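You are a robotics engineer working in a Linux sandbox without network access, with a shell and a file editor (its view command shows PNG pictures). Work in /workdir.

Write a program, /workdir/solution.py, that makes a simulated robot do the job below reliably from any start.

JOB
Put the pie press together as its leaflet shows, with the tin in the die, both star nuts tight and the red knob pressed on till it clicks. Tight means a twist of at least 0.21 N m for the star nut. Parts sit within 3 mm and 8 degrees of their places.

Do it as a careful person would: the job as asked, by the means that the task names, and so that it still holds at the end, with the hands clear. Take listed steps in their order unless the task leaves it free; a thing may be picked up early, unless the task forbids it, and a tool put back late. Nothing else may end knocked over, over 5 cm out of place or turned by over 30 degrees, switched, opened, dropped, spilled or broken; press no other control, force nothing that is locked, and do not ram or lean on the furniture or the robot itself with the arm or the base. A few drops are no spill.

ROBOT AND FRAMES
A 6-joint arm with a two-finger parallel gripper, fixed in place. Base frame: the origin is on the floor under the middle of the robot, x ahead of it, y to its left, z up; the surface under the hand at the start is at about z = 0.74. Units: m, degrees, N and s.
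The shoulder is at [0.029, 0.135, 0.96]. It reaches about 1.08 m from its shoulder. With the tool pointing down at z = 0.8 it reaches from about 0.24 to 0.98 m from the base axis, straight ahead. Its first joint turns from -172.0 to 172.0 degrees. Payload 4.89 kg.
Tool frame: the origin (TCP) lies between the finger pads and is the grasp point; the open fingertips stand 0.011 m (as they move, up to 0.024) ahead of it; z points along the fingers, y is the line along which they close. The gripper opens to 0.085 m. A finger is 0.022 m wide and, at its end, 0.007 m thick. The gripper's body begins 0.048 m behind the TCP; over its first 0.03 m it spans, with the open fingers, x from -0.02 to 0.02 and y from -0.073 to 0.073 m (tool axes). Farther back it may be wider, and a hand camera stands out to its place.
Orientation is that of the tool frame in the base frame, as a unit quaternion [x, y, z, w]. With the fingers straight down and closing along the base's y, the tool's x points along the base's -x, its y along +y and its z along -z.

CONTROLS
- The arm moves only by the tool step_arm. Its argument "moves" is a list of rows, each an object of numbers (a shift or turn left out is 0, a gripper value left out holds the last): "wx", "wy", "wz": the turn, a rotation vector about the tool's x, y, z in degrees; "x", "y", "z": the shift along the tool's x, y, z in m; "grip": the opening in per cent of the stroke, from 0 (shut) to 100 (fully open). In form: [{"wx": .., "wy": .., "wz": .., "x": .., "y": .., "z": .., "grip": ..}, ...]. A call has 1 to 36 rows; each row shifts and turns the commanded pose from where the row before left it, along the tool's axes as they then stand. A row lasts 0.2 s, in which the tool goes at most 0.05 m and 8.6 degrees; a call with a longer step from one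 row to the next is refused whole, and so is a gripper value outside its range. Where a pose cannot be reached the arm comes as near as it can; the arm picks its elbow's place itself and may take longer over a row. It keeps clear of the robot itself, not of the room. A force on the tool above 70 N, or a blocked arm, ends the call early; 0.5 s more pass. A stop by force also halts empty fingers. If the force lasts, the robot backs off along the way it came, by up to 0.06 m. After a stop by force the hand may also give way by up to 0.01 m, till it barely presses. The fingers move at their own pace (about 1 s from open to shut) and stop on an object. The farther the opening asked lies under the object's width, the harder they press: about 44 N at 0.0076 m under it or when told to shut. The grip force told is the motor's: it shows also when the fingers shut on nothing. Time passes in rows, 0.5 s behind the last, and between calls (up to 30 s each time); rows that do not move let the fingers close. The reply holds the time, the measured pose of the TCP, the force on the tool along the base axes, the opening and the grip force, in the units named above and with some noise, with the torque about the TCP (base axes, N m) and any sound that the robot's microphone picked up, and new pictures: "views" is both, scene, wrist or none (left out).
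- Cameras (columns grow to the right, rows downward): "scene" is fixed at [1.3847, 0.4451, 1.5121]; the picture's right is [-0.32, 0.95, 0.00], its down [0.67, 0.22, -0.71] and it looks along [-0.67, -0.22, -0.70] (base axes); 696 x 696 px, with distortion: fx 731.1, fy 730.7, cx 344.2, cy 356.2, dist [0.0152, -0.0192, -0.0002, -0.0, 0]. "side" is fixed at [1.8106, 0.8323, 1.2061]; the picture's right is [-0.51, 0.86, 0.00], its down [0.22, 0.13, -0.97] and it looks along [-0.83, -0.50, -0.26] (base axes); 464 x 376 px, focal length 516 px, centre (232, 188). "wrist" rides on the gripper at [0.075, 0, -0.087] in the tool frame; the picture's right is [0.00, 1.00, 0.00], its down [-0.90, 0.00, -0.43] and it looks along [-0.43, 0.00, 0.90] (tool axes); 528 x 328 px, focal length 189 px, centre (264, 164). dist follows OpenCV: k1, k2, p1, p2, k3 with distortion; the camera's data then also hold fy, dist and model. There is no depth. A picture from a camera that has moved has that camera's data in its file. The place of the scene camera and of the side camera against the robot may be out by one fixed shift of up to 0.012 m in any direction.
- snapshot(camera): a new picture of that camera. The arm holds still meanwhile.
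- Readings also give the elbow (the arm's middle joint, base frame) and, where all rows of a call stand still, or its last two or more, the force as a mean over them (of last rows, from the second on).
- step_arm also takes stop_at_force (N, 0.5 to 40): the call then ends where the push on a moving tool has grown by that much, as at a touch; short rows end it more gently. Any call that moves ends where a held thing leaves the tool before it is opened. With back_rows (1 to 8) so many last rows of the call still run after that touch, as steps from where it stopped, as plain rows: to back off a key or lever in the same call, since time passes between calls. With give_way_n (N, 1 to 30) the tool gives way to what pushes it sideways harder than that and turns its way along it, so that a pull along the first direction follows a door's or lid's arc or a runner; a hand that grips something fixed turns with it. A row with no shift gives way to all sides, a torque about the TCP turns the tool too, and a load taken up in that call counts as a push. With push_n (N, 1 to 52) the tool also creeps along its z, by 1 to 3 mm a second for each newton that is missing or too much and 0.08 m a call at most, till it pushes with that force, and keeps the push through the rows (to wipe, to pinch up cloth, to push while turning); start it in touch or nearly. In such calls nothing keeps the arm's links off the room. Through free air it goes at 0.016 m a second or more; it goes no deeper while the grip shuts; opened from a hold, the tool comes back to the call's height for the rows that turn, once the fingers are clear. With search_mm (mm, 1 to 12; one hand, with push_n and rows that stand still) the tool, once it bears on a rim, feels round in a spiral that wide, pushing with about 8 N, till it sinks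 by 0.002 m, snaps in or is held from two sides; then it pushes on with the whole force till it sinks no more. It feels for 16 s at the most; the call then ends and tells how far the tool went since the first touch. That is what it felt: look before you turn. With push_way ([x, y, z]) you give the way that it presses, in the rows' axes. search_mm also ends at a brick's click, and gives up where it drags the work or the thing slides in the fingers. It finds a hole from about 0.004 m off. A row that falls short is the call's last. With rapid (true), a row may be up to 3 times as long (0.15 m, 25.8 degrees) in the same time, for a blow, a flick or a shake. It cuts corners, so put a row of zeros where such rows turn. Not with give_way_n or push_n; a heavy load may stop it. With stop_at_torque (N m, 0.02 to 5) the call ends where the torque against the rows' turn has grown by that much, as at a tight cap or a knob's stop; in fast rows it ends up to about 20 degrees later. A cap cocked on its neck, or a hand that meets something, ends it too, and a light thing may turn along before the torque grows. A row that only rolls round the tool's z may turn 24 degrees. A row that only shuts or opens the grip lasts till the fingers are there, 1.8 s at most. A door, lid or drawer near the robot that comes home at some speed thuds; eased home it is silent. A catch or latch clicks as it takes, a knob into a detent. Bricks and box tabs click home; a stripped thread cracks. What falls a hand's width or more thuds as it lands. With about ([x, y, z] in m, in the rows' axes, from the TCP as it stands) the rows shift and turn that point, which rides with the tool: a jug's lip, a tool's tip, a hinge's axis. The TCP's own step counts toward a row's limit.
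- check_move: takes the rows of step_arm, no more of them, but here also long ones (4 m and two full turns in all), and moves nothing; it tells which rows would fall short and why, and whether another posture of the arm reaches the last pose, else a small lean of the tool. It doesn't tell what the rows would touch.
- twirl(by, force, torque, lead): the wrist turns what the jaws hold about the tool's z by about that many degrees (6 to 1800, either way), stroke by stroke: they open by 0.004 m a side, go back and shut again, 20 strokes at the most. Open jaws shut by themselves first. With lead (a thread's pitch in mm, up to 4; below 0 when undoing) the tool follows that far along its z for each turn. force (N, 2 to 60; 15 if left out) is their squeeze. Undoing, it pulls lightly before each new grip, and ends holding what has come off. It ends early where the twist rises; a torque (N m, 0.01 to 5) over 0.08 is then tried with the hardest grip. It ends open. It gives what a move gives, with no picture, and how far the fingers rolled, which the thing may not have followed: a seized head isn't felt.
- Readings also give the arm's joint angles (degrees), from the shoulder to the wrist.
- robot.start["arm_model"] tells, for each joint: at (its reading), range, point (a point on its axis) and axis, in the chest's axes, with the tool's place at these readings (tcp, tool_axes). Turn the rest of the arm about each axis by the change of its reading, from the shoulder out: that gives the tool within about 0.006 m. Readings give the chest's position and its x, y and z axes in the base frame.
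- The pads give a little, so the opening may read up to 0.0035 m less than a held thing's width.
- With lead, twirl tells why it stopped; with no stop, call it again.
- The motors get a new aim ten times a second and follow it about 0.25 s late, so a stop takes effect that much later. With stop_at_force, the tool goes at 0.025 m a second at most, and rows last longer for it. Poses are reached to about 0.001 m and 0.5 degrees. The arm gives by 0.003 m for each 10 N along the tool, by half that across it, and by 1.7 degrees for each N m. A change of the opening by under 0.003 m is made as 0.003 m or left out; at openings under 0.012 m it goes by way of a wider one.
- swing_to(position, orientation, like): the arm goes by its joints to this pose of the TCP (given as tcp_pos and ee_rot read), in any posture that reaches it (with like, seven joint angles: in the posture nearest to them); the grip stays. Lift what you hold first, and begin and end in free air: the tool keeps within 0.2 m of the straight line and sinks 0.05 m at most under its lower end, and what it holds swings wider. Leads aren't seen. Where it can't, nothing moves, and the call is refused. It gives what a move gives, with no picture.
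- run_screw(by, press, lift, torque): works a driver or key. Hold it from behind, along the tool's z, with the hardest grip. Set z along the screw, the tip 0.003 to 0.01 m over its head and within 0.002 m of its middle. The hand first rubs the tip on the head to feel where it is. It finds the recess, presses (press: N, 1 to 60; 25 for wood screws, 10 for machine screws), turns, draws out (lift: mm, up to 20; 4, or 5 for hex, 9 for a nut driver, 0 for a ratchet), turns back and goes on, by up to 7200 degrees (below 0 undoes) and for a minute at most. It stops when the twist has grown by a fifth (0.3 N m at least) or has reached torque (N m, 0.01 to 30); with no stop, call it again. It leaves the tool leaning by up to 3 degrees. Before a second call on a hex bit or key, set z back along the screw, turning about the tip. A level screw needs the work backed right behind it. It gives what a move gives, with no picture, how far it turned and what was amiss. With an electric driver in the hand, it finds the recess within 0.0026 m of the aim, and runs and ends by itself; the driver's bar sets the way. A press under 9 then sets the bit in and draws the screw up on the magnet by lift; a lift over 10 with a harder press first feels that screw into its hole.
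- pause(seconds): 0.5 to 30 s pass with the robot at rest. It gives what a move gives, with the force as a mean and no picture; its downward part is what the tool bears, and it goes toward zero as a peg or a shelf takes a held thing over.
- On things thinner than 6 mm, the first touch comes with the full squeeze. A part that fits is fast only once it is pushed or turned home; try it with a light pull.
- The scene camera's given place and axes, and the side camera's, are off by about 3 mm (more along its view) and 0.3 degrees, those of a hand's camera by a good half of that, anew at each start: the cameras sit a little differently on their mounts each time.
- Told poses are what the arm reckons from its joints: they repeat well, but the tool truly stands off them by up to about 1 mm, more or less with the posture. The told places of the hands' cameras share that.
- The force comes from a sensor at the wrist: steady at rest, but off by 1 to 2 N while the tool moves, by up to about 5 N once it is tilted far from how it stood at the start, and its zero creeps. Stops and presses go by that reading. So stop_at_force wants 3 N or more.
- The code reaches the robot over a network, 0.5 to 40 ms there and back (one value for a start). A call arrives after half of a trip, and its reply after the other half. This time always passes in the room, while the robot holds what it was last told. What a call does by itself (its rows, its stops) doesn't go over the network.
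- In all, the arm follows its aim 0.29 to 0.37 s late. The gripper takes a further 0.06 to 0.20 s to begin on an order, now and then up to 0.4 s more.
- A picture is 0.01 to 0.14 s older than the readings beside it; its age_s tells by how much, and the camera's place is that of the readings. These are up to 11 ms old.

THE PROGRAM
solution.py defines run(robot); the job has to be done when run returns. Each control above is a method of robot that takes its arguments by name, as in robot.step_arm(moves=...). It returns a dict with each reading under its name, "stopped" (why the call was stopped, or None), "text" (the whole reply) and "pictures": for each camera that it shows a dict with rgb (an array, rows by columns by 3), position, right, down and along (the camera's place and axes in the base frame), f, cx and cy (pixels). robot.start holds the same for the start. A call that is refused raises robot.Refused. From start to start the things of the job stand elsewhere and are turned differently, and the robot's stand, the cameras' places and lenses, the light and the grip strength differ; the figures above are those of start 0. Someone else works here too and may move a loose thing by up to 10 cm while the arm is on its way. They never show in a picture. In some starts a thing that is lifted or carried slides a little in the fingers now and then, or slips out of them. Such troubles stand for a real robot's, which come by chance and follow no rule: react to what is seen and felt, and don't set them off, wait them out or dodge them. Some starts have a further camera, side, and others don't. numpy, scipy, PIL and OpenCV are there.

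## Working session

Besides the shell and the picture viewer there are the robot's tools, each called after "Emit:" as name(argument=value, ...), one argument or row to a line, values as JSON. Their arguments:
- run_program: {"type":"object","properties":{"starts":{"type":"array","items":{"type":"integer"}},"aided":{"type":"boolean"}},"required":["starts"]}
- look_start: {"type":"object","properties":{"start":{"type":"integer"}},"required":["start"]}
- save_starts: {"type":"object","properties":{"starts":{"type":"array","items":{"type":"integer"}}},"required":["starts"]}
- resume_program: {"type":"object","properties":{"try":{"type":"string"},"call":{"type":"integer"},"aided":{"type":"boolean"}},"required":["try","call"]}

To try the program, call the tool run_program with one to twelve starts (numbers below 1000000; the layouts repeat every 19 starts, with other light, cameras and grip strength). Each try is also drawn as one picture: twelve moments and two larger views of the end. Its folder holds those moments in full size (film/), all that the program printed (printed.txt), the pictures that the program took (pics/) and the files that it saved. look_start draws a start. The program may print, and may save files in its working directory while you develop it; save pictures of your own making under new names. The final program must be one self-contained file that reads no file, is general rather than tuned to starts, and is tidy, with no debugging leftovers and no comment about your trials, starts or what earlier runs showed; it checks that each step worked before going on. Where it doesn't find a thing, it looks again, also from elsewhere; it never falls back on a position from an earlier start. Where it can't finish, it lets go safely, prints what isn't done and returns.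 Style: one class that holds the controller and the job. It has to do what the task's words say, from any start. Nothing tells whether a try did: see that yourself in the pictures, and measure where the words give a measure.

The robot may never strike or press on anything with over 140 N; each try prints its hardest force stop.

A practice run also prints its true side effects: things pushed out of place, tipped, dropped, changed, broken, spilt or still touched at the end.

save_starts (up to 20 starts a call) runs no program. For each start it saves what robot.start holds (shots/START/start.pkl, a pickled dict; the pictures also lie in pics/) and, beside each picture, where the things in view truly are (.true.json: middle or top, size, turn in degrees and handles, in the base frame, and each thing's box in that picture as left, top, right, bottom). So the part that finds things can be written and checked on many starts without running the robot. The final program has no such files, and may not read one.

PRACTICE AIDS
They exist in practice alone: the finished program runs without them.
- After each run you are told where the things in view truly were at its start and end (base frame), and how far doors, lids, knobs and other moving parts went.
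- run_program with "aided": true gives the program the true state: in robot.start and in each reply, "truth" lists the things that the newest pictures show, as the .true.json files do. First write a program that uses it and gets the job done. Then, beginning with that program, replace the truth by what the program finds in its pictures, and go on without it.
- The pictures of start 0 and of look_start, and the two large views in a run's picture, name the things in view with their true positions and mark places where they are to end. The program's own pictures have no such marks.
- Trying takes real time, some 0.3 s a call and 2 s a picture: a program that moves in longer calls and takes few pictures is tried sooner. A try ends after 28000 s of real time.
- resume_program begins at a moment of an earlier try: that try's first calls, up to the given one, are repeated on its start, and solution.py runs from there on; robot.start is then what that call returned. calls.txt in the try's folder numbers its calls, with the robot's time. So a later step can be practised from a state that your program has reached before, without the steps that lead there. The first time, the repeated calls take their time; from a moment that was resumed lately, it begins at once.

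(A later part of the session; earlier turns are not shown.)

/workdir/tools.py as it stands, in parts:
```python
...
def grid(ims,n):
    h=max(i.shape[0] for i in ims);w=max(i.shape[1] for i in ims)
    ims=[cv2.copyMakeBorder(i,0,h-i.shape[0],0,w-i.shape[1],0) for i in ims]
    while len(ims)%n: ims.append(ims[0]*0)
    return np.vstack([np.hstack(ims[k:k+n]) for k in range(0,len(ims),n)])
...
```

Emit:
run_program(
  starts=[19,20,21,22,23,24,25,26,27,28],
  aided=true,
)

```text
start 19: the program ran to its end; ended at 39 s after 31 calls; force stops 0; side effects: none; picture: runs/005_start19/film.png
truly, at the start (base frame, m): pie press base middle [0.721, 0.183, 0.81], turned 180.0 degrees; bottom die middle [0.892, 0.14, 0.758], turned 63.0 degrees; party pie tin middle [1.021, 0.079, 0.751], turned -23.0 degrees; crimping plate middle [0.933, 0.305, 0.756], turned 169.0 degrees; top punch middle [0.651, 0.037, 0.802], turned -112.0 degrees; crosshead middle [0.646, 0.37, 0.748], turned -177.0 degrees; guide bush middle [0.508, 0.004, 0.751], turned 119.0 degrees; stop collar middle [0.581, 0.269, 0.746], turned -45.0 degrees; spacer sleeve middle [0.93, 0.057, 0.761], turned 63.0 degrees; spacer sleeve middle [0.959, 0.219, 0.761], turned -143.0 degrees; star nut middle [0.797, 0.293, 0.748], turned 10.0 degrees; star nut middle [0.514, 0.214, 0.748], turned 7.0 degrees; palm knob middle [0.787, 0.029, 0.757], turned -135.0 degrees; pie press leaflet middle [0.773, -0.127, 0.873], turned 179.0 degrees
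truly, at the end (base frame, m): pie press base middle [0.721, 0.183, 0.81], turned 180.0 degrees; bottom die middle [0.892, 0.14, 0.758], turned 63.0 degrees; party pie tin middle [1.021, 0.079, 0.751], turned -23.0 degrees; crimping plate middle [0.933, 0.305, 0.756], turned 169.0 degrees; top punch middle [0.651, 0.037, 0.802], turned -112.0 degrees; crosshead middle [0.646, 0.37, 0.748], turned -177.0 degrees; guide bush middle [0.508, 0.004, 0.751], turned 119.0 degrees; stop collar middle [0.581, 0.269, 0.746], turned -45.0 degrees; spacer sleeve middle [0.93, 0.057, 0.761], turned 63.0 degrees; spacer sleeve middle [0.959, 0.219, 0.761], turned -143.0 degrees; star nut middle [0.797, 0.293, 0.748], turned 10.0 degrees; star nut middle [0.514, 0.214, 0.748], turned 7.0 degrees; palm knob middle [0.787, 0.029, 0.757], turned -135.0 degrees; pie press leaflet middle [0.773, -0.127, 0.873], turned 179.0 degrees; plate rest middle [0.933, 0.305, 0.746], turned 169.0 degrees
truly, parts that move: white pastry box lid flap turns from 90 (shut) to 0 (open) degrees: 0 at the start, 0 to 0 on the way, 0 at the end
go [ 0.3919 -0.1905  1.05  ] err [-0.2  0.4  0.1] [0. 0. 0.] None 1.1 [0.2, 0.0, 0.1] 0.0852
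go [0.5283 0.1296 1.04  ] err [0.8 0.3 0.5] [-0.21 -0.14  0.04] None 3.6 [-0.1, -0.5, 0.1] 0.0852
snap high [-0.02, -0.4, 0.07]
go [0.721 0.183 1.04 ] err [ 0.6  0.  -0.2] [-0.2  -0.26  0.04] None 6.5 [0.0, -0.4, 0.0] 0.0852
snap high [-0.33, -0.21, 0.3]
go [0.8503 0.2188 1.04  ] err [ 0.   0.  -0.1] [-0.21 -0.14  0.04] None 9.0 [-0.4, -0.3, 0.6] 0.0852
snap high [-0.22, -0.06, 0.13]
go [0.721 0.183 1.04 ] err [-0.3 -0.4 -0.6] [-0.11 -0.02  0.04] None 11.4 [-0.2, -0.4, 0.0] 0.0852
go [0.721 0.183 0.9  ] err [-0.3  0.2 -0.1] [-0.08 -0.24 -0.07] None 12.9 [-0.1, 0.1, 0.6] 0.0852
snap low [-0.04, 0.1, 0.63]
go [0.721 0.183 0.9  ] err [-0.2  0.1  0. ] [-0.09 -0.07 -0.02] None 16.2 [-0.2, 0.1, 0.3] 0.0852
snap low [-0.11, 0.19, 0.3]
go [0.721 0.183 0.9  ] err [-0.3  0.2 -0.1] [ 0.    0.   -0.03] None 19.6 [-0.5, 0.2, 0.4] 0.0852
snap low [-0.4, 0.25, 0.49]
go [0.721 0.183 0.9  ] err [ 0.2 -0.3  0.2] [-0.21 -0.14  0.04] None 24.7 [-0.3, -0.2, -0.1] 0.0852
go [0.721 0.183 0.9  ] err [ 0.2 -0.3 -0.2] [-0.32 -0.07 -0.06] None 27.5 [0.0, -0.1, 0.1] 0.0852
snap low [0.0, 0.06, 0.2]
go [0.721 0.183 0.9  ] err [ 0.2 -0.4 -0.1] [ 0.06  0.15 -0.09] None 31.0 [-0.3, -0.4, 0.4] 0.0852
snap low [-0.38, -0.29, 0.23]
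go [0.721 0.183 0.9  ] err [-0.2 -0.1 -0.2] [0.1  0.13 0.15] None 36.5 [-0.2, 0.0, 0.2] 0.0852
go [0.721 0.183 1.04 ] err [-0.2  0.2  0.2] [ 0.1   0.13 -0.07] None 37.9 [-0.3, -0.3, 0.1] 0.0852
snap end [-0.26, -0.31, -0.12]

start 20: the program ran to its end; ended at 39 s after 31 calls; force stops 0; side effects: none; picture: runs/005_start20/film.png
truly, at the start (base frame, m): pie press base middle [0.669, 0.185, 0.81], turned -177.0 degrees; bottom die middle [0.645, 0.053, 0.758], turned 78.0 degrees; party pie tin middle [0.848, 0.04, 0.751], turned 79.0 degrees; crimping plate middle [0.802, 0.312, 0.756], turned -170.0 degrees; top punch middle [0.457, 0.044, 0.802], turned -55.0 degrees; crosshead middle [0.581, 0.341, 0.748], turned 179.0 degrees; guide bush middle [0.712, 0.393, 0.751], turned 150.0 degrees; stop collar middle [0.561, 0.092, 0.746], turned 132.0 degrees; spacer sleeve middle [0.806, 0.107, 0.761], turned -48.0 degrees; spacer sleeve middle [0.871, 0.135, 0.761], turned -65.0 degrees; star nut middle [0.437, 0.376, 0.748], turned -127.0 degrees; star nut middle [0.512, 0.23, 0.748], turned 70.0 degrees; palm knob middle [0.634, 0.283, 0.757], turned 105.0 degrees; pie press leaflet middle [0.713, -0.124, 0.873], turned 178.0 degrees
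truly, at the end (base frame, m): pie press base middle [0.669, 0.185, 0.81], turned -177.0 degrees; bottom die middle [0.645, 0.053, 0.758], turned 78.0 degrees; party pie tin middle [0.848, 0.04, 0.751], turned 79.0 degrees; crimping plate middle [0.802, 0.312, 0.756], turned -170.0 degrees; top punch middle [0.457, 0.044, 0.802], turned -55.0 degrees; crosshead middle [0.581, 0.341, 0.748], turned 179.0 degrees; guide bush middle [0.712, 0.393, 0.751], turned 150.0 degrees; stop collar middle [0.561, 0.092, 0.746], turned 132.0 degrees; spacer sleeve middle [0.806, 0.107, 0.761], turned -48.0 degrees; spacer sleeve middle [0.871, 0.135, 0.761], turned -65.0 degrees; star nut middle [0.437, 0.376, 0.748], turned -127.0 degrees; star nut middle [0.512, 0.23, 0.748], turned 70.0 degrees; palm knob middle [0.634, 0.283, 0.757], turned 105.0 degrees; plate rest middle [0.802, 0.312, 0.746], turned -170.0 degrees; pie press leaflet middle [0.713, -0.124, 0.873], turned 178.0 degrees
truly, parts that move: white pastry box lid flap turns from 90 (shut) to 0 (open) degrees: 0 at the start, 0 to 0 on the way, 0 at the end; white pastry box lid turns from 90 (shut) to 0 (open) degrees: 0 at the start, 0 to 0 on the way, 0 at the end
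go [ 0.5518 -0.1069  1.05  ] err [-0.3  0.1  0.6] [-0.    0.11 -0.  ] None 1.1 [-0.2, 0.1, -0.2] 0.0853
go [0.4776 0.1269 1.04  ] err [-0.   0.1  0.2] [-0.03  0.23 -0.22] None 3.1 [-0.3, -0.5, -0.1] 0.0853
snap high [-0.12, -0.49, 0.0]
go [0.669 0.185 1.04 ] err [ 0.3  0.  -0.2] [ 0.1   0.13 -0.35] None 6.0 [-0.2, -0.4, -0.3] 0.0853
snap high [-0.16, -0.27, -0.06]
go [0.8446 0.2383 1.04  ] err [ 0.2 -0.  -0.4] [ 0.02 -0.11 -0.22] None 8.7 [-0.3, -0.2, -0.1] 0.0853
snap high [-0.27, -0.17, -0.01]
go [0.669 0.185 1.04 ] err [-0.4 -0.3  0.2] [-0.03  0.23 -0.23] None 11.4 [0.0, 0.0, -0.3] 0.0853
go [0.669 0.185 0.9  ] err [ 0.  -0.4  0. ] [ 0.02 -0.11 -0.22] None 12.8 [0.0, 0.2, 0.1] 0.0853
snap low [-0.01, -0.06, -0.02]
go [0.669 0.185 0.9  ] err [ 0.  -0.5  0.5] [ 0.16 -0.02  0.19] None 16.1 [-0.3, -0.1, -0.3] 0.0853
snap low [-0.13, -0.12, -0.18]
go [0.669 0.185 0.9  ] err [-0.1 -0.5  0.5] [ 0.25  0.04 -0.14] None 19.5 [-0.1, -0.2, -0.4] 0.0853
snap low [-0.23, -0.02, -0.4]
go [0.669 0.185 0.9  ] err [-0.3 -0.6  0.5] [ 0.    0.   -0.22] None 24.6 [-0.7, -0.4, 0.0] 0.0853
go [0.669 0.185 0.9  ] err [ 0.  -0.6  0.5] [-0.04  0.16 -0.24] None 27.2 [-0.3, 0.2, 0.3] 0.0853
snap low [-0.02, 0.22, 0.24]
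go [0.669 0.185 0.9  ] err [-0.1 -0.7  0.5] [-0.15  0.06 -0.23] None 30.7 [-0.1, 0.0, -0.1] 0.0853
snap low [0.12, -0.01, -0.12]
go [0.669 0.185 0.9  ] err [ 0.3 -0.3  0.3] [ 0.1   0.13 -0.1 ] None 36.1 [-0.4, -0.2, -0.2] 0.0853
go [0.669 0.185 1.04 ] err [ 0.2 -0.2  0.6] [-0.03  0.23 -0.22] None 37.6 [-0.2, 0.2, -0.2] 0.0853
snap end [-0.2, 0.27, -0.36]

start 21: the program ran to its end; ended at 40 s after 31 calls; force stops 0; side effects: none; picture: runs/005_start21/film.png
truly, at the start (base frame, m): pie press base middle [0.653, 0.114, 0.81], turned 180.0 degrees; bottom die middle [0.737, -0.032, 0.758], turned 15.0 degrees; party pie tin middle [0.846, 0.002, 0.751], turned -140.0 degrees; crimping plate middle [0.863, 0.196, 0.756], turned 170.0 degrees; top punch middle [0.624, -0.021, 0.802], turned -107.0 degrees; crosshead middle [0.495, 0.312, 0.748], turned -178.0 degrees; guide bush middle [0.687, 0.231, 0.751], turned -96.0 degrees; stop collar middle [0.532, -0.069, 0.746], turned -51.0 degrees; spacer sleeve middle [0.832, 0.111, 0.761], turned -140.0 degrees; spacer sleeve middle [0.928, 0.114, 0.761], turned -154.0 degrees; star nut middle [0.481, 0.008, 0.748], turned -56.0 degrees; star nut middle [0.454, 0.156, 0.748], turned 51.0 degrees; palm knob middle [0.588, 0.233, 0.757], turned 102.0 degrees
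truly, at the end (base frame, m): pie press base middle [0.653, 0.114, 0.81], turned 180.0 degrees; bottom die middle [0.737, -0.032, 0.758], turned 15.0 degrees; party pie tin middle [0.846, 0.002, 0.751], turned -140.0 degrees; crimping plate middle [0.863, 0.196, 0.756], turned 170.0 degrees; top punch middle [0.624, -0.021, 0.802], turned -107.0 degrees; crosshead middle [0.495, 0.312, 0.748], turned -178.0 degrees; guide bush middle [0.687, 0.231, 0.751], turned -96.0 degrees; stop collar middle [0.532, -0.069, 0.746], turned -51.0 degrees; spacer sleeve middle [0.832, 0.111, 0.761], turned -140.0 degrees; spacer sleeve middle [0.928, 0.114, 0.761], turned -154.0 degrees; star nut middle [0.481, 0.008, 0.748], turned -56.0 degrees; star nut middle [0.454, 0.156, 0.748], turned 51.0 degrees; palm knob middle [0.588, 0.233, 0.757], turned 102.0 degrees; plate rest middle [0.863, 0.196, 0.746], turned 170.0 degrees; pie press leaflet middle [0.629, -0.207, 0.873], turned -178.0 degrees
truly, parts that move: white pastry box lid flap turns from 90 (shut) to 0 (open) degrees: 0 at the start, 0 to 0 on the way, 0 at the end; white pastry box lid turns from 90 (shut) to 0 (open) degrees: 0 at the start, 0 to 0 on the way, 0 at the end
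go [0.5024 0.2936 1.05  ] err [ 0.4  0.  -0.1] [0. 0. 0.] None 1.5 [0.7, 0.0, 0.0] 0.0851
go [0.4566 0.0762 1.04  ] err [ 0.2 -0.   0.2] [0.11 0.01 0.14] None 3.4 [-0.1, 0.2, 0.8] 0.0851
snap high [-0.05, 0.28, 0.74]
go [0.653 0.114 1.04 ] err [ 0.6  0.2 -0.3] [-0.08 -0.35  0.14] None 6.4 [-0.2, 0.5, 0.2] 0.0851
snap high [-0.33, 0.73, 0.83]
go [0.8494 0.1518 1.04  ] err [-0.5  0.4 -0.6] [-0.09 -0.24  0.14] None 9.3 [0.0, 0.1, 0.6] 0.0851
snap high [0.14, 0.45, 0.29]
go [0.653 0.114 1.04 ] err [ 0.5  0.2 -0.2] [-0.01  0.11  0.14] None 12.3 [0.5, 0.6, 0.5] 0.0851
go [0.653 0.114 0.9  ] err [ 0.   0.7 -0.1] [-0.1  -0.12  0.14] None 13.8 [0.3, 0.5, 0.6] 0.0851
snap low [0.32, 0.52, 0.67]
go [0.653 0.114 0.9  ] err [0.  0.7 0.1] [-0.12 -0.23 -0.1 ] None 17.1 [0.9, 0.2, 1.0] 0.0851
snap low [0.53, 0.35, 0.92]
go [0.653 0.114 0.9  ] err [0.2 0.6 0.1] [ 0.11 -0.04  0.11] None 20.6 [0.8, 1.0, -0.4] 0.0851
snap low [0.57, 0.85, 0.02]
go [0.653 0.114 0.9  ] err [0.1 0.6 0.2] [ 0.11  0.01 -0.1 ] None 25.8 [0.1, 0.7, 0.9] 0.0851
go [0.653 0.114 0.9  ] err [0.1 0.6 0.2] [-0.06 -0.09  0.05] None 28.5 [0.4, 0.2, 0.7] 0.0851
snap low [0.33, 0.17, 0.85]
go [0.653 0.114 0.9  ] err [0.  0.7 0.2] [-0.19  0.17 -0.02] None 32.0 [0.5, 1.2, 0.2] 0.0851
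snap low [0.47, 1.08, 0.26]
go [0.653 0.114 0.9  ] err [-0.1  0.6  0.4] [-0.02  0.23 -0.1 ] None 37.5 [0.9, 0.4, 0.5] 0.0851
go [0.653 0.114 1.04 ] err [ 0.2  0.2 -0.3] [-0.02  0.23 -0.21] None 39.0 [0.5, 0.4, 0.3] 0.0851
snap end [0.39, 0.59, 0.02]

start 22: the program ran to its end; ended at 38 s after 31 calls; force stops 0; side effects: none; picture: runs/005_start22/film.png
truly, at the start (base frame, m): pie press base middle [0.696, 0.067, 0.81], turned -13.0 degrees; bottom die middle [0.906, 0.098, 0.758], turned 95.0 degrees; party pie tin middle [0.944, 0.184, 0.751], turned -45.0 degrees; crimping plate middle [0.807, 0.338, 0.756], turned -168.0 degrees; top punch middle [0.457, -0.065, 0.802], turned -74.0 degrees; crosshead middle [0.576, 0.314, 0.748], turned -169.0 degrees; guide bush middle [0.449, 0.369, 0.751], turned -10.0 degrees; stop collar middle [0.454, 0.259, 0.746], turned 115.0 degrees; spacer sleeve middle [0.859, 0.209, 0.761], turned 140.0 degrees; spacer sleeve middle [0.978, 0.059, 0.761], turned -62.0 degrees; star nut middle [0.525, 0.094, 0.748], turned 64.0 degrees; star nut middle [0.648, 0.21, 0.748], turned -133.0 degrees; palm knob middle [0.537, 0.183, 0.757], turned -163.0 degrees; plate rest middle [0.807, 0.338, 0.746], turned -168.0 degrees; pie press leaflet middle [0.739, -0.141, 0.873], turned 178.0 degrees
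truly, at the end (base frame, m): pie press base middle [0.696, 0.067, 0.81], turned -13.0 degrees; bottom die middle [0.906, 0.098, 0.758], turned 95.0 degrees; party pie tin middle [0.944, 0.184, 0.751], turned -45.0 degrees; crimping plate middle [0.807, 0.338, 0.756], turned -168.0 degrees; top punch middle [0.457, -0.065, 0.802], turned -74.0 degrees; crosshead middle [0.576, 0.314, 0.748], turned -169.0 degrees; guide bush middle [0.449, 0.369, 0.751], turned -10.0 degrees; stop collar middle [0.454, 0.259, 0.746], turned 115.0 degrees; spacer sleeve middle [0.859, 0.209, 0.761], turned 140.0 degrees; spacer sleeve middle [0.978, 0.059, 0.761], turned -62.0 degrees; star nut middle [0.525, 0.094, 0.748], turned 64.0 degrees; star nut middle [0.648, 0.21, 0.748], turned -133.0 degrees; palm knob middle [0.537, 0.183, 0.757], turned -163.0 degrees; pie press leaflet middle [0.739, -0.141, 0.873], turned 178.0 degrees; plate rest middle [0.807, 0.338, 0.746], turned -168.0 degrees
truly, parts that move: white pastry box lid flap turns from 90 (shut) to 0 (open) degrees: 0 at the start, 0 to 0 on the way, 0 at the end; white pastry box left lid wing turns from 90 (shut) to 0 (open) degrees: 0 at the start, 0 to 0 on the way, 0 at the end
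go [0.572  0.1835 1.05  ] err [ 0.1  0.1 -0.1] [0. 0. 0.] None 1.5 [-0.1, -0.1, 0.4] 0.0851
go [0.4971 0.046  1.04  ] err [-0.7 -0.3  0.2] [0.11 0.12 0.06] None 2.9 [-0.1, 0.0, 0.5] 0.0851
snap high [0.28, 0.32, 0.34]
go [0.696 0.067 1.04 ] err [ 0.   0.3 -0.9] [-0.11 -0.12 -0.05] None 5.7 [0.0, -0.1, 0.2] 0.0851
snap high [-0.1, -0.04, 0.07]
go [0.8755 0.0859 1.04  ] err [-0.5 -0.   0.2] [-0.1  -0.23  0.06] None 8.3 [0.0, 0.0, 0.1] 0.0851
snap high [0.15, 0.24, 0.04]
go [0.696 0.067 1.04 ] err [-0.6  0.  -0.6] [-0.12  0.11 -0.05] None 10.9 [0.0, 0.5, 0.4] 0.0851
go [0.696 0.067 0.9  ] err [ 0.   0.4 -0.1] [-0.11 -0.12 -0.05] None 12.3 [0.3, 0.3, 0.0] 0.0851
snap low [0.21, 0.15, 0.2]
go [0.696 0.067 0.9  ] err [0.  0.3 0.2] [0. 0. 0.] None 15.6 [0.1, 0.4, 0.5] 0.0851
snap low [0.08, 0.2, 0.43]
go [0.696 0.067 0.9  ] err [0.  0.2 0.3] [0.   0.   0.09] None 19.0 [0.2, 0.2, 0.4] 0.0851
snap low [0.15, 0.29, 0.35]
go [0.696 0.067 0.9  ] err [-0.1  0.  -0.3] [-0.11 -0.01 -0.17] None 24.0 [-0.1, 0.2, 0.2] 0.0851
go [0.696 0.067 0.9  ] err [ 0.1 -0.1  0.1] [-0.25  0.05 -0.17] None 26.9 [0.2, 0.6, 0.2] 0.0851
snap low [0.2, 0.39, 0.26]
go [0.696 0.067 0.9  ] err [ 0.2 -0.1  0.2] [-0.36  0.   -0.01] None 30.3 [0.5, 0.3, 0.2] 0.0851
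snap low [0.33, 0.23, 0.17]
go [0.696 0.067 0.9  ] err [-0.2  0.1  0.5] [-0.11 -0.01 -0.05] None 35.7 [0.3, 0.1, 0.2] 0.0851
go [0.696 0.067 1.04 ] err [-0.4 -0.3 -0.3] [-0.11 -0.01 -0.17] None 37.1 [-0.1, 0.0, -0.1] 0.0851
snap end [-0.1, 0.07, -0.11]

start 23: the program ran to its end; ended at 39 s after 31 calls; force stops 0; side effects: none; picture: runs/005_start23/film.png
truly, at the start (base frame, m): pie press base middle [0.607, 0.157, 0.81], turned -171.0 degrees; bottom die middle [0.782, 0.173, 0.758], turned -31.0 degrees; party pie tin middle [0.871, -0.011, 0.751], turned 43.0 degrees; crimping plate middle [0.758, 0.323, 0.756], turned -180.0 degrees; top punch middle [0.435, 0.078, 0.802], turned 61.0 degrees; crosshead middle [0.466, 0.341, 0.748], turned -178.0 degrees; guide bush middle [0.441, 0.257, 0.751], turned -31.0 degrees; stop collar middle [0.514, 0.277, 0.746], turned -86.0 degrees; spacer sleeve middle [0.792, -0.018, 0.761], turned -17.0 degrees; spacer sleeve middle [0.701, 0.012, 0.761], turned -85.0 degrees; star nut middle [0.598, 0.293, 0.748], turned 42.0 degrees; star nut middle [0.593, 0.035, 0.748], turned 69.0 degrees; palm knob middle [0.52, 0.013, 0.757], turned -179.0 degrees
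truly, at the end (base frame, m): pie press base middle [0.607, 0.157, 0.81], turned -171.0 degrees; bottom die middle [0.782, 0.173, 0.758], turned -31.0 degrees; party pie tin middle [0.871, -0.011, 0.751], turned 43.0 degrees; crimping plate middle [0.758, 0.323, 0.756], turned -180.0 degrees; top punch middle [0.435, 0.078, 0.802], turned 61.0 degrees; crosshead middle [0.466, 0.341, 0.748], turned -178.0 degrees; guide bush middle [0.441, 0.257, 0.751], turned -31.0 degrees; stop collar middle [0.514, 0.277, 0.746], turned -86.0 degrees; spacer sleeve middle [0.792, -0.018, 0.761], turned -17.0 degrees; spacer sleeve middle [0.701, 0.012, 0.761], turned -85.0 degrees; star nut middle [0.598, 0.293, 0.748], turned 42.0 degrees; star nut middle [0.593, 0.035, 0.748], turned 69.0 degrees; palm knob middle [0.52, 0.013, 0.757], turned -179.0 degrees; plate rest middle [0.758, 0.323, 0.746], turned -180.0 degrees; pie press leaflet middle [0.56, -0.158, 0.873], turned 179.0 degrees; white pastry box lid flap middle [0.912, 0.235, 0.741], turned to 0.0 degrees (shut 90.0, open 0.0)
truly, parts that move: white pastry box lid flap turns from 90 (shut) to 0 (open) degrees: 0 at the start, 0 to 0 on the way, 0 at the end; white pastry box lid turns from 90 (shut) to 0 (open) degrees: 0 at the start, 0 to 0 on the way, 0 at the end
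go [0.3329 0.2782 1.05  ] err [ 0.3  0.2 -0.1] [ 0.   -0.11  0.  ] None 0.9 [-0.1, 0.0, 0.9] 0.0851
go [0.4148 0.1018 1.04  ] err [ 0.3 -0.  -0.2] [ 0.13 -0.1  -0.03] None 2.5 [-0.3, 0.7, 0.1] 0.0851
snap high [-0.44, 0.58, -0.02]
go [0.607 0.157 1.04 ] err [ 0.4  0.2 -0.8] [-0.2  -0.26 -0.14] None 5.3 [-0.5, -0.5, 0.2] 0.0851
snap high [-0.4, -0.36, 0.27]
go [0.7992 0.2122 1.04  ] err [-0.   0.9 -0.6] [-0.2  -0.26 -0.03] None 8.0 [-0.7, 0.1, -0.4] 0.0851
snap high [-0.17, -0.6, -0.07]
go [0.607 0.157 1.04 ] err [-0.2  0.2 -0.3] [-0.11 -0.02 -0.14] None 10.9 [0.2, -0.3, 0.2] 0.0851
go [0.607 0.157 0.9  ] err [-0.1 -0.3 -0.4] [-0.08 -0.24 -0.14] None 12.4 [-0.8, -0.2, 0.4] 0.0851
snap low [-0.86, -0.44, 0.26]
go [0.607 0.157 0.9  ] err [-0.1 -0.2 -0.1] [-0.09 -0.07  0.02] None 15.7 [-0.2, -0.5, 0.6] 0.0851
snap low [-0.16, -0.42, 0.6]
go [0.607 0.157 0.9  ] err [ 0.  -0.1 -0.1] [-0.11  0.03  0.27] None 19.3 [-0.3, -1.0, 0.5] 0.0851
snap low [-0.26, -1.05, 0.38]
go [0.607 0.157 0.9  ] err [ 0.  -0.2 -0.1] [-0.21 -0.15 -0.03] None 24.4 [0.4, -0.1, 0.2] 0.0851
go [0.607 0.157 0.9  ] err [-0.1 -0.1 -0.1] [-0.16 -0.04  0.13] None 27.3 [-0.7, -0.3, -0.1] 0.0851
snap low [-0.54, -0.39, -0.16]
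go [0.607 0.157 0.9  ] err [ 0.  -0.1 -0.1] [-0.15  0.06 -0.11] None 30.8 [0.1, -0.4, -0.1] 0.0851
snap low [0.06, -0.27, -0.07]
go [0.607 0.157 0.9  ] err [-0.1  0.1 -0.1] [ 0.1   0.13 -0.03] None 36.4 [-0.2, -0.9, 0.1] 0.0851
go [0.607 0.157 1.04 ] err [-0.5  0.2 -0.3] [-0.03  0.23 -0.14] None 37.9 [-0.8, -0.7, 0.2] 0.0851
snap end [-0.85, -0.35, 0.33]

start 24: the program ran to its end; ended at 40 s after 31 calls; force stops 0; side effects: none; picture: runs/005_start24/film.png
truly, at the start (base frame, m): pie press base middle [0.7, 0.156, 0.81], turned 178.0 degrees; bottom die middle [0.977, -0.04, 0.758], turned 63.0 degrees; party pie tin middle [0.874, -0.014, 0.751], turned 19.0 degrees; crimping plate middle [0.814, 0.275, 0.756], turned -172.0 degrees; top punch middle [0.502, 0.143, 0.802], turned 174.0 degrees; crosshead middle [0.597, 0.275, 0.748], turned -15.0 degrees; guide bush middle [0.52, -0.002, 0.751], turned 163.0 degrees; stop collar middle [0.561, 0.097, 0.746], turned 15.0 degrees; spacer sleeve middle [0.919, 0.2, 0.761], turned 8.0 degrees; spacer sleeve middle [0.879, 0.151, 0.761], turned -159.0 degrees; star nut middle [0.468, -0.052, 0.748], turned -85.0 degrees; star nut middle [0.424, 0.039, 0.748], turned 38.0 degrees; palm knob middle [0.752, 0.061, 0.757], turned 6.0 degrees; pie press leaflet middle [0.741, -0.192, 0.873], turned 180.0 degrees; plate rest middle [0.814, 0.275, 0.746], turned -172.0 degrees
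truly, at the end (base frame, m): pie press base middle [0.7, 0.156, 0.81], turned 178.0 degrees; bottom die middle [0.977, -0.04, 0.758], turned 63.0 degrees; party pie tin middle [0.874, -0.014, 0.751], turned 19.0 degrees; crimping plate middle [0.814, 0.275, 0.756], turned -172.0 degrees; top punch middle [0.502, 0.143, 0.802], turned 174.0 degrees; crosshead middle [0.597, 0.275, 0.748], turned -15.0 degrees; guide bush middle [0.52, -0.002, 0.751], turned 163.0 degrees; stop collar middle [0.561, 0.097, 0.746], turned 15.0 degrees; spacer sleeve middle [0.919, 0.2, 0.761], turned 8.0 degrees; spacer sleeve middle [0.879, 0.151, 0.761], turned -159.0 degrees; star nut middle [0.468, -0.052, 0.748], turned -85.0 degrees; star nut middle [0.424, 0.039, 0.748], turned 38.0 degrees; palm knob middle [0.752, 0.061, 0.757], turned 6.0 degrees; plate rest middle [0.814, 0.275, 0.746], turned -172.0 degrees; pie press leaflet middle [0.741, -0.192, 0.873], turned 180.0 degrees; white pastry box lid flap middle [1.012, 0.185, 0.741], turned to 0.0 degrees (shut 90.0, open 0.0)
truly, parts that move: white pastry box lid flap turns from 90 (shut) to 0 (open) degrees: 0 at the start, 0 to 0 on the way, 0 at the end; white pastry box lid turns from 90 (shut) to 0 (open) degrees: 0 at the start, 0 to 0 on the way, 0 at the end
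go [ 0.6086 -0.032   1.05  ] err [ 0.3 -0.1  0.1] [0. 0. 0.] None 1.7 [-0.3, -0.4, -0.7] 0.0852
go [0.5057 0.1086 1.04  ] err [-0.9  0.2 -0.4] [-0.21 -0.14 -0.15] None 3.4 [-0.1, -0.1, 0.2] 0.0852
snap high [0.17, -0.17, 0.05]
go [0.7   0.156 1.04 ] err [-0.4  0.7 -0.6] [-0.07 -0.35 -0.15] None 6.2 [-0.6, -0.3, 0.0] 0.0852
snap high [-0.6, -0.54, 0.07]
go [0.8567 0.1942 1.04  ] err [ 0.3 -0.4  0.1] [-0.07 -0.35 -0.15] None 8.9 [0.1, -0.2, -0.5] 0.0852
snap high [-0.18, -0.34, 0.07]
go [0.7   0.156 1.04 ] err [-0.4  0.  -0.6] [-0.1  -0.13 -0.15] None 11.7 [-0.8, -0.4, 0.0] 0.0852
go [0.7   0.156 0.9  ] err [-0.5 -0.2 -0.4] [-0.09 -0.24 -0.15] None 13.2 [0.1, 0.2, 0.1] 0.0852
snap low [-0.06, -0.13, 0.18]
go [0.7   0.156 0.9  ] err [-0.4  0.  -0.4] [ 0.07 -0.09  0.04] None 16.5 [-0.1, -0.6, 0.2] 0.0852
snap low [0.09, -0.58, 0.29]
go [0.7   0.156 0.9  ] err [-0.3  0.2 -0.5] [-0.04 -0.11 -0.06] None 20.1 [0.0, -0.3, 0.5] 0.0852
snap low [0.03, -0.41, 0.36]
go [0.7   0.156 0.9  ] err [-0.4  0.3 -0.5] [-0.09 -0.24  0.08] None 25.2 [0.1, -0.4, 0.4] 0.0852
go [0.7   0.156 0.9  ] err [ 0.4  0.  -0.5] [ 0.03  0.25 -0.13] None 27.9 [-0.3, -0.5, 0.5] 0.0852
snap low [-0.32, -0.54, 0.58]
go [0.7   0.156 0.9  ] err [0.2 0.2 0.1] [ 0.    0.   -0.12] None 31.6 [0.2, -0.3, 0.7] 0.0852
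snap low [-0.02, -0.36, 0.48]
go [0.7   0.156 0.9  ] err [-0.2 -0.2 -0.1] [ 0.24 -0.09 -0.03] None 37.1 [-0.1, -0.4, -0.3] 0.0852
go [0.7   0.156 1.04 ] err [-0.2 -0.1  0.1] [ 0.23  0.03 -0.15] None 38.6 [0.2, -0.7, 0.0] 0.0852
snap end [0.2, -0.47, -0.11]

start 25: the program ran to its end; ended at 39 s after 31 calls; force stops 0; side effects: none; picture: runs/005_start25/film.png
truly, at the start (base frame, m): pie press base middle [0.683, 0.186, 0.81], turned -175.0 degrees; bottom die middle [0.867, 0.218, 0.758], turned -177.0 degrees; party pie tin middle [0.846, 0.056, 0.751], turned 66.0 degrees; crimping plate middle [0.795, 0.33, 0.756], turned -165.0 degrees; top punch middle [0.464, 0.187, 0.802], turned -25.0 degrees; crosshead middle [0.511, 0.33, 0.748], turned 174.0 degrees; guide bush middle [0.539, 0.215, 0.751], turned 148.0 degrees; stop collar middle [0.56, 0.393, 0.746], turned 75.0 degrees; spacer sleeve middle [0.882, 0.157, 0.761], turned -5.0 degrees; spacer sleeve middle [0.588, 0.08, 0.761], turned -83.0 degrees; star nut middle [0.448, 0.094, 0.748], turned -124.0 degrees; star nut middle [0.742, 0.036, 0.748], turned 134.0 degrees; palm knob middle [0.971, 0.039, 0.757], turned -159.0 degrees; pie press leaflet middle [0.666, -0.12, 0.873], turned -178.0 degrees
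truly, at the end (base frame, m): pie press base middle [0.683, 0.186, 0.81], turned -175.0 degrees; bottom die middle [0.867, 0.218, 0.758], turned -177.0 degrees; party pie tin middle [0.846, 0.056, 0.751], turned 66.0 degrees; crimping plate middle [0.795, 0.33, 0.756], turned -165.0 degrees; top punch middle [0.464, 0.187, 0.802], turned -25.0 degrees; crosshead middle [0.511, 0.33, 0.748], turned 174.0 degrees; guide bush middle [0.539, 0.215, 0.751], turned 148.0 degrees; stop collar middle [0.56, 0.393, 0.746], turned 75.0 degrees; spacer sleeve middle [0.882, 0.157, 0.761], turned -5.0 degrees; spacer sleeve middle [0.588, 0.08, 0.761], turned -83.0 degrees; star nut middle [0.448, 0.094, 0.748], turned -124.0 degrees; star nut middle [0.742, 0.036, 0.748], turned 134.0 degrees; palm knob middle [0.971, 0.039, 0.757], turned -159.0 degrees; plate rest middle [0.795, 0.33, 0.746], turned -165.0 degrees; pie press leaflet middle [0.666, -0.12, 0.873], turned -178.0 degrees; white pastry box lid flap middle [1.012, 0.235, 0.741], turned to 0.0 degrees (shut 90.0, open 0.0)
truly, parts that move: white pastry box lid flap turns from 90 (shut) to 0 (open) degrees: 0 at the start, 0 to 0 on the way, 0 at the end; white pastry box lid turns from 90 (shut) to 0 (open) degrees: 0 at the start, 0 to 0 on the way, 0 at the end
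go [ 0.5585 -0.0502  1.05  ] err [0.  0.3 0. ] [0. 0. 0.] None 1.6 [-0.8, 0.0, 0.4] 0.0851
go [0.4914 0.1288 1.04  ] err [-0.4 -0.4 -0.1] [ 0.    0.   -0.18] None 3.3 [-0.2, 0.1, 0.4] 0.0851
snap high [-0.06, -0.15, 0.34]
go [0.683 0.186 1.04 ] err [ 0.2  0.3 -0.7] [ 0.15 -0.21 -0.18] None 6.0 [0.2, 0.1, 0.4] 0.0851
snap high [-0.19, 0.01, 0.53]
go [0.8457 0.2346 1.04  ] err [ 0.3  0.1 -0.2] [ 0.13 -0.1  -0.18] None 8.8 [-0.7, -0.2, 0.4] 0.0851
snap high [-0.47, -0.07, 0.35]
go [0.683 0.186 1.04 ] err [-0.1 -0.1 -0.3] [ 0.21  0.15 -0.18] None 11.5 [-0.3, -0.3, 0.2] 0.0851
go [0.683 0.186 0.9  ] err [-0.3  0.5 -0.1] [ 0.11  0.02 -0.18] None 13.0 [0.0, 0.3, 0.8] 0.0851
snap low [-0.1, 0.14, 0.79]
go [0.683 0.186 0.9  ] err [-0.2  0.5  0.1] [ 0.16 -0.02 -0.02] None 16.3 [-0.4, 0.1, 0.6] 0.0851
snap low [-0.3, -0.03, 0.41]
go [0.683 0.186 0.9  ] err [-0.1  0.4  0.2] [ 0.22 -0.07  0.02] None 19.9 [-0.4, -0.4, 0.5] 0.0851
snap low [-0.46, -0.21, 0.56]
go [0.683 0.186 0.9  ] err [ 0.   0.3 -0.2] [ 0.1   0.13 -0.18] None 25.0 [-0.7, 0.0, 0.3] 0.0851
go [0.683 0.186 0.9  ] err [ 0.   0.3 -0.1] [ 0.1  -0.06 -0.22] None 27.7 [-0.8, 0.0, 0.3] 0.0851
snap low [-0.89, -0.02, 0.45]
go [0.683 0.186 0.9  ] err [0.2 0.2 0.1] [ 0.15 -0.06 -0.11] None 31.2 [-0.4, 0.1, 0.5] 0.0851
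snap low [-0.53, 0.4, 0.39]
go [0.683 0.186 0.9  ] err [0.5 0.  0.4] [ 0.21  0.15 -0.3 ] None 36.7 [-0.1, 0.5, 0.2] 0.0851
go [0.683 0.186 1.04 ] err [-0.7  0.4 -0.4] [ 0.21  0.15 -0.3 ] None 38.2 [-0.4, 0.5, -0.3] 0.0851
snap end [-0.27, 0.37, -0.37]

start 26: the program ran to its end; ended at 39 s after 31 calls; force stops 0; side effects: none; picture: runs/005_start26/film.png
truly, at the start (base frame, m): pie press base middle [0.477, -0.617, 0.81], turned -11.0 degrees; bottom die middle [0.615, -0.756, 0.758], turned -154.0 degrees; party pie tin middle [0.654, -0.659, 0.751], turned 73.0 degrees; crimping plate middle [0.668, -0.467, 0.756], turned 167.0 degrees; top punch middle [0.255, -0.78, 0.802], turned -13.0 degrees; crosshead middle [0.307, -0.471, 0.748], turned -179.0 degrees; guide bush middle [0.277, -0.538, 0.751], turned 146.0 degrees; stop collar middle [0.528, -0.478, 0.746], turned 179.0 degrees; spacer sleeve middle [0.812, -0.713, 0.761], turned -17.0 degrees; spacer sleeve middle [0.704, -0.57, 0.761], turned -97.0 degrees; star nut middle [0.326, -0.747, 0.748], turned 61.0 degrees; star nut middle [0.529, -0.765, 0.748], turned -55.0 degrees; palm knob middle [0.256, -0.684, 0.757], turned 63.0 degrees
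truly, at the end (base frame, m): pie press base middle [0.477, -0.617, 0.81], turned -11.0 degrees; bottom die middle [0.615, -0.756, 0.758], turned -154.0 degrees; party pie tin middle [0.654, -0.659, 0.751], turned 73.0 degrees; crimping plate middle [0.668, -0.467, 0.756], turned 167.0 degrees; top punch middle [0.255, -0.78, 0.802], turned -13.0 degrees; crosshead middle [0.307, -0.471, 0.748], turned -179.0 degrees; guide bush middle [0.277, -0.538, 0.751], turned 146.0 degrees; stop collar middle [0.528, -0.478, 0.746], turned 179.0 degrees; spacer sleeve middle [0.812, -0.713, 0.761], turned -17.0 degrees; spacer sleeve middle [0.704, -0.57, 0.761], turned -97.0 degrees; star nut middle [0.326, -0.747, 0.748], turned 61.0 degrees; star nut middle [0.529, -0.765, 0.748], turned -55.0 degrees; palm knob middle [0.256, -0.684, 0.757], turned 63.0 degrees; plate rest middle [0.668, -0.467, 0.746], turned 167.0 degrees; pie press leaflet middle [0.546, -0.955, 0.873], turned -177.0 degrees
truly, parts that move: white pastry box lid flap turns from 90 (shut) to 0 (open) degrees: 0 at the start, 0 to 0 on the way, 0 at the end
go [ 0.5447 -0.1243  1.05  ] err [ 0.4 -0.2  0. ] [0. 0. 0.] None 1.1 [-0.2, -0.2, 0.3] 0.0853
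go [ 0.365  -0.4513  1.04  ] err [-0.6 -0.3  0.5] [ 0.26 -0.01 -0.26] None 3.9 [0.2, -0.1, 0.4] 0.0853
snap high [-0.01, 0.02, 0.43]
go [ 0.477 -0.617  1.04 ] err [ 0.1 -0.1  0.1] [-0.05 -0.1  -0.16] None 6.9 [-0.5, -0.6, -0.5] 0.0853
snap high [-0.29, -0.27, 0.09]
go [ 0.5192 -0.6794  1.04  ] err [-0.1 -0.2  0.1] [-0.05 -0.1  -0.16] None 9.1 [-0.1, 0.0, 0.3] 0.0853
snap high [-0.01, 0.0, 0.41]
go [ 0.477 -0.617  1.04 ] err [-0.1  0.4  0.3] [-0.05  0.16 -0.16] None 11.3 [-0.4, -0.1, 0.2] 0.0853
go [ 0.477 -0.617  0.9  ] err [ 0.  -0.1  0.1] [-0.1   0.05 -0.1 ] None 12.8 [-0.1, -0.5, 0.3] 0.0853
snap low [-0.03, -0.59, 0.38]
go [ 0.477 -0.617  0.9  ] err [0.1 0.  0.4] [-0.11 -0.12 -0.15] None 16.1 [0.1, 0.1, 0.3] 0.0853
snap low [0.21, 0.06, 0.39]
go [ 0.477 -0.617  0.9  ] err [0.2 0.1 0.4] [ 0.14 -0.18  0.1 ] None 19.7 [-0.1, -0.2, 0.7] 0.0853
snap low [-0.36, 0.05, 0.69]
go [ 0.477 -0.617  0.9  ] err [0.4 0.2 0.3] [-0.1   0.05 -0.1 ] None 24.9 [-0.1, -0.2, 0.0] 0.0853
go [ 0.477 -0.617  0.9  ] err [ 0.1 -0.2  0.3] [-0.04  0.11 -0.  ] None 27.6 [-0.5, -0.5, 0.9] 0.0853
snap low [-0.47, -0.49, 0.79]
go [ 0.477 -0.617  0.9  ] err [ 0.1 -0.1  0.3] [-0.03 -0.11  0.18] None 31.2 [0.0, 0.4, 0.3] 0.0853
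snap low [-0.03, 0.42, 0.59]
go [ 0.477 -0.617  0.9  ] err [0.3 0.  0.1] [-0.1   0.05 -0.  ] None 36.7 [-0.6, 0.7, 0.2] 0.0853
go [ 0.477 -0.617  1.04 ] err [0.3 0.2 1.2] [-0.15  0.21 -0.  ] None 38.2 [-0.1, -0.1, 0.0] 0.0853
snap end [0.23, -0.35, 0.25]

start 27: the program ran to its end; ended at 38 s after 31 calls; force stops 0; side effects: none; picture: runs/005_start27/film.png
truly, at the start (base frame, m): pie press base middle [0.713, 0.184, 0.81], turned -177.0 degrees; bottom die middle [0.999, 0.014, 0.758], turned 155.0 degrees; party pie tin middle [0.885, 0.218, 0.751], turned -158.0 degrees; crimping plate middle [0.796, 0.346, 0.756], turned -169.0 degrees; top punch middle [0.703, 0.022, 0.802], turned 3.0 degrees; crosshead middle [0.544, 0.374, 0.748], turned 171.0 degrees; guide bush middle [0.464, 0.089, 0.751], turned -57.0 degrees; stop collar middle [0.558, 0.195, 0.746], turned 84.0 degrees; spacer sleeve middle [0.559, 0.079, 0.761], turned 46.0 degrees; spacer sleeve middle [0.787, 0.068, 0.761], turned 135.0 degrees; star nut middle [0.439, 0.289, 0.748], turned -87.0 degrees; star nut middle [0.552, 0.012, 0.748], turned 146.0 degrees; palm knob middle [0.726, 0.085, 0.757], turned -73.0 degrees; pie press leaflet middle [0.653, -0.141, 0.873], turned -175.0 degrees
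truly, at the end (base frame, m): pie press base middle [0.713, 0.184, 0.81], turned -177.0 degrees; bottom die middle [0.999, 0.014, 0.758], turned 155.0 degrees; party pie tin middle [0.885, 0.218, 0.751], turned -158.0 degrees; crimping plate middle [0.796, 0.346, 0.756], turned -169.0 degrees; top punch middle [0.703, 0.022, 0.802], turned 3.0 degrees; crosshead middle [0.544, 0.374, 0.748], turned 171.0 degrees; guide bush middle [0.464, 0.089, 0.751], turned -57.0 degrees; stop collar middle [0.558, 0.195, 0.746], turned 84.0 degrees; spacer sleeve middle [0.559, 0.079, 0.761], turned 46.0 degrees; spacer sleeve middle [0.787, 0.068, 0.761], turned 135.0 degrees; star nut middle [0.439, 0.289, 0.748], turned -87.0 degrees; star nut middle [0.552, 0.012, 0.748], turned 146.0 degrees; palm knob middle [0.726, 0.085, 0.757], turned -73.0 degrees; plate rest middle [0.796, 0.346, 0.746], turned -169.0 degrees; pie press leaflet middle [0.653, -0.141, 0.873], turned -175.0 degrees; white pastry box lid flap middle [1.012, 0.235, 0.741], turned to 0.0 degrees (shut 90.0, open 0.0)
truly, parts that move: white pastry box lid flap turns from 90 (shut) to 0 (open) degrees: 0 at the start, 0 to 0 on the way, 0 at the end; white pastry box lid turns from 90 (shut) to 0 (open) degrees: 0 at the start, 0 to 0 on the way, 0 at the end
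go [0.546  0.0568 1.05  ] err [0.1 0.4 0.2] [0. 0. 0.] None 0.9 [0.6, 0.1, 0.2] 0.0853
go [0.5205 0.1298 1.04  ] err [0.4 0.7 0.5] [-0.34 -0.05 -0.11] None 2.0 [0.4, -0.2, -0.1] 0.0853
snap high [0.35, -0.29, 0.01]
go [0.713 0.184 1.04 ] err [ 0.   0.5 -0.1] [-0.07 -0.36 -0.11] None 4.9 [0.3, -0.3, -0.2] 0.0853
snap high [0.16, -0.22, -0.03]
go [0.8493 0.2224 1.04  ] err [ 0.   0.5 -0.3] [-0.21 -0.14 -0.11] None 7.5 [0.5, 0.0, -0.4] 0.0853
snap high [0.16, 0.21, -0.31]
go [0.713 0.184 1.04 ] err [-0.6 -0.3 -0.7] [-0.11 -0.02 -0.11] None 10.0 [0.2, -0.1, 0.6] 0.0853
go [0.713 0.184 0.9  ] err [ 0.3 -0.3 -0.4] [-0.1  -0.13 -0.11] None 11.5 [0.8, 0.0, 0.0] 0.0853
snap low [0.66, 0.01, 0.35]
go [0.713 0.184 0.9  ] err [ 0.2 -0.5 -0.3] [-0.02 -0.16 -0.12] None 14.8 [0.3, -0.4, 0.4] 0.0853
snap low [0.23, -0.33, 0.33]
go [0.713 0.184 0.9  ] err [ 0.3 -0.4 -0.3] [-0.03 -0.11 -0.03] None 18.3 [0.4, 0.2, 0.4] 0.0853
snap low [0.39, 0.25, 0.38]
go [0.713 0.184 0.9  ] err [-0.1 -0.2 -0.1] [-0.21 -0.14  0.01] None 23.4 [0.7, -0.2, 0.0] 0.0853
go [0.713 0.184 0.9  ] err [-0.1 -0.2  0. ] [-0.26  0.02 -0.32] None 26.1 [0.2, 0.4, 0.0] 0.0853
snap low [0.37, 0.48, -0.11]
go [0.713 0.184 0.9  ] err [ 0.  -0.2  0.2] [-0.04  0.11 -0.2 ] None 29.7 [0.9, 0.1, -0.2] 0.0853
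snap low [0.64, 0.07, -0.16]
go [0.713 0.184 0.9  ] err [ 0.1 -0.1 -0.2] [0.1  0.13 0.01] None 35.2 [0.8, 0.2, -0.1] 0.0853
go [0.713 0.184 1.04 ] err [ 0.2  0.  -0.2] [ 0.1   0.13 -0.11] None 36.7 [0.7, 0.2, -0.4] 0.0853
snap end [0.83, 0.16, -0.47]

start 28: the program ran to its end; ended at 38 s after 31 calls; force stops 0; side effects: none; picture: runs/005_start28/film.png
truly, at the start (base frame, m): pie press base middle [0.63, 0.075, 0.81], turned 180.0 degrees; bottom die middle [0.797, 0.017, 0.758], turned 149.0 degrees; party pie tin middle [0.904, -0.012, 0.751], turned 155.0 degrees; crimping plate middle [0.768, 0.244, 0.756], turned 176.0 degrees; top punch middle [0.484, 0.15, 0.802], turned -177.0 degrees; crosshead middle [0.509, 0.245, 0.748], turned 179.0 degrees; guide bush middle [0.563, 0.295, 0.751], turned 179.0 degrees; stop collar middle [0.523, -0.03, 0.746], turned -112.0 degrees; spacer sleeve middle [0.783, 0.096, 0.761], turned 57.0 degrees; spacer sleeve middle [0.905, 0.072, 0.761], turned 37.0 degrees; star nut middle [0.457, -0.034, 0.748], turned -103.0 degrees; star nut middle [0.387, -0.094, 0.748], turned -95.0 degrees; palm knob middle [0.566, 0.172, 0.757], turned 129.0 degrees; pie press leaflet middle [0.609, -0.233, 0.873], turned 178.0 degrees
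truly, at the end (base frame, m): pie press base middle [0.63, 0.075, 0.81], turned 180.0 degrees; bottom die middle [0.797, 0.017, 0.758], turned 149.0 degrees; party pie tin middle [0.904, -0.012, 0.751], turned 155.0 degrees; crimping plate middle [0.768, 0.244, 0.756], turned 176.0 degrees; top punch middle [0.484, 0.15, 0.802], turned -177.0 degrees; crosshead middle [0.509, 0.245, 0.748], turned 179.0 degrees; guide bush middle [0.563, 0.295, 0.751], turned 179.0 degrees; stop collar middle [0.523, -0.03, 0.746], turned -112.0 degrees; spacer sleeve middle [0.783, 0.096, 0.761], turned 57.0 degrees; spacer sleeve middle [0.905, 0.072, 0.761], turned 37.0 degrees; star nut middle [0.457, -0.034, 0.748], turned -103.0 degrees; star nut middle [0.387, -0.094, 0.748], turned -95.0 degrees; palm knob middle [0.566, 0.172, 0.757], turned 129.0 degrees; plate rest middle [0.768, 0.244, 0.746], turned 176.0 degrees; pie press leaflet middle [0.609, -0.233, 0.873], turned 178.0 degrees
truly, parts that move: white pastry box lid flap turns from 90 (shut) to 0 (open) degrees: 0 at the start, 0 to 0 on the way, 0 at the end; white pastry box lid turns from 90 (shut) to 0 (open) degrees: 0 at the start, 0 to 0 on the way, 0 at the end
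go [ 0.3786 -0.2201  1.05  ] err [-0.1 -0.2  0.3] [0. 0. 0.] None 0.9 [0.3, -0.1, 0.0] 0.0851
go [0.4317 0.0489 1.04  ] err [-0.6 -0.1  0.1] [ 0.    0.   -0.04] None 2.9 [0.3, -0.6, -0.1] 0.0851
snap high [0.21, -0.48, -0.51]
go [0.63  0.075 1.04 ] err [ 0.  -0.2  0.4] [ 0.    0.   -0.16] None 5.6 [0.3, 0.5, 0.1] 0.0851
snap high [0.28, 0.13, -0.01]
go [0.8283 0.1011 1.04  ] err [-0.6 -0.3  0.2] [ 0.    0.   -0.04] None 8.3 [0.2, 0.3, -0.3] 0.0851
snap high [0.06, 0.34, -0.09]
go [0.63  0.075 1.04 ] err [-0.8 -0.8  0.6] [ 0.09  0.35 -0.04] None 10.9 [0.2, 0.8, -0.1] 0.0851
go [0.63  0.075 0.9  ] err [ 0.1 -0.4  0. ] [ 0.11  0.12 -0.04] None 12.4 [0.3, 0.6, 0.1] 0.0851
snap low [0.37, 0.4, 0.38]
go [0.63  0.075 0.9  ] err [-0.1 -0.4  0.2] [-0.22  0.13  0.07] None 15.6 [0.3, 0.5, -0.1] 0.0851
snap low [0.08, 0.25, 0.11]
go [0.63  0.075 0.9  ] err [-0.2 -0.4  0.1] [-0.07  0.15 -0.06] None 19.1 [0.1, 0.7, -0.2] 0.0851
snap low [0.12, 0.55, 0.08]
go [0.63  0.075 0.9  ] err [-0.3 -0.5  0.2] [-0.01  0.11 -0.16] None 24.2 [0.8, -0.1, -0.1] 0.0851
go [0.63  0.075 0.9  ] err [-0.4 -0.6  0.2] [-0.12  0.23 -0.25] None 27.0 [0.5, 0.1, -0.5] 0.0851
snap low [0.27, 0.0, -0.51]
go [0.63  0.075 0.9  ] err [-0.4 -0.7  0.2] [ 0.22  0.07 -0.05] None 30.5 [0.4, 0.4, -0.1] 0.0851
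snap low [0.14, 0.34, -0.12]
go [0.63  0.075 0.9  ] err [ 0.  -0.2  0.3] [ 0.23  0.01 -0.04] None 35.9 [0.1, 0.6, -0.1] 0.0851
go [0.63  0.075 1.04 ] err [ 0.  -0.1  0.4] [ 0.22  0.13 -0.04] None 37.4 [0.5, 0.2, 0.0] 0.0851
snap end [0.29, 0.35, -0.01]
```

```bash
cd /workdir
python3 -c "
from tools import *
L=pickle.load(open('runs/005_start27/log.pkl','rb'))
cv2.imwrite('v/a.png',grid([l['pic']['rgb'][:,:,::-1] for l in L[1:9]],3))
"
```

```text
(no output)
```

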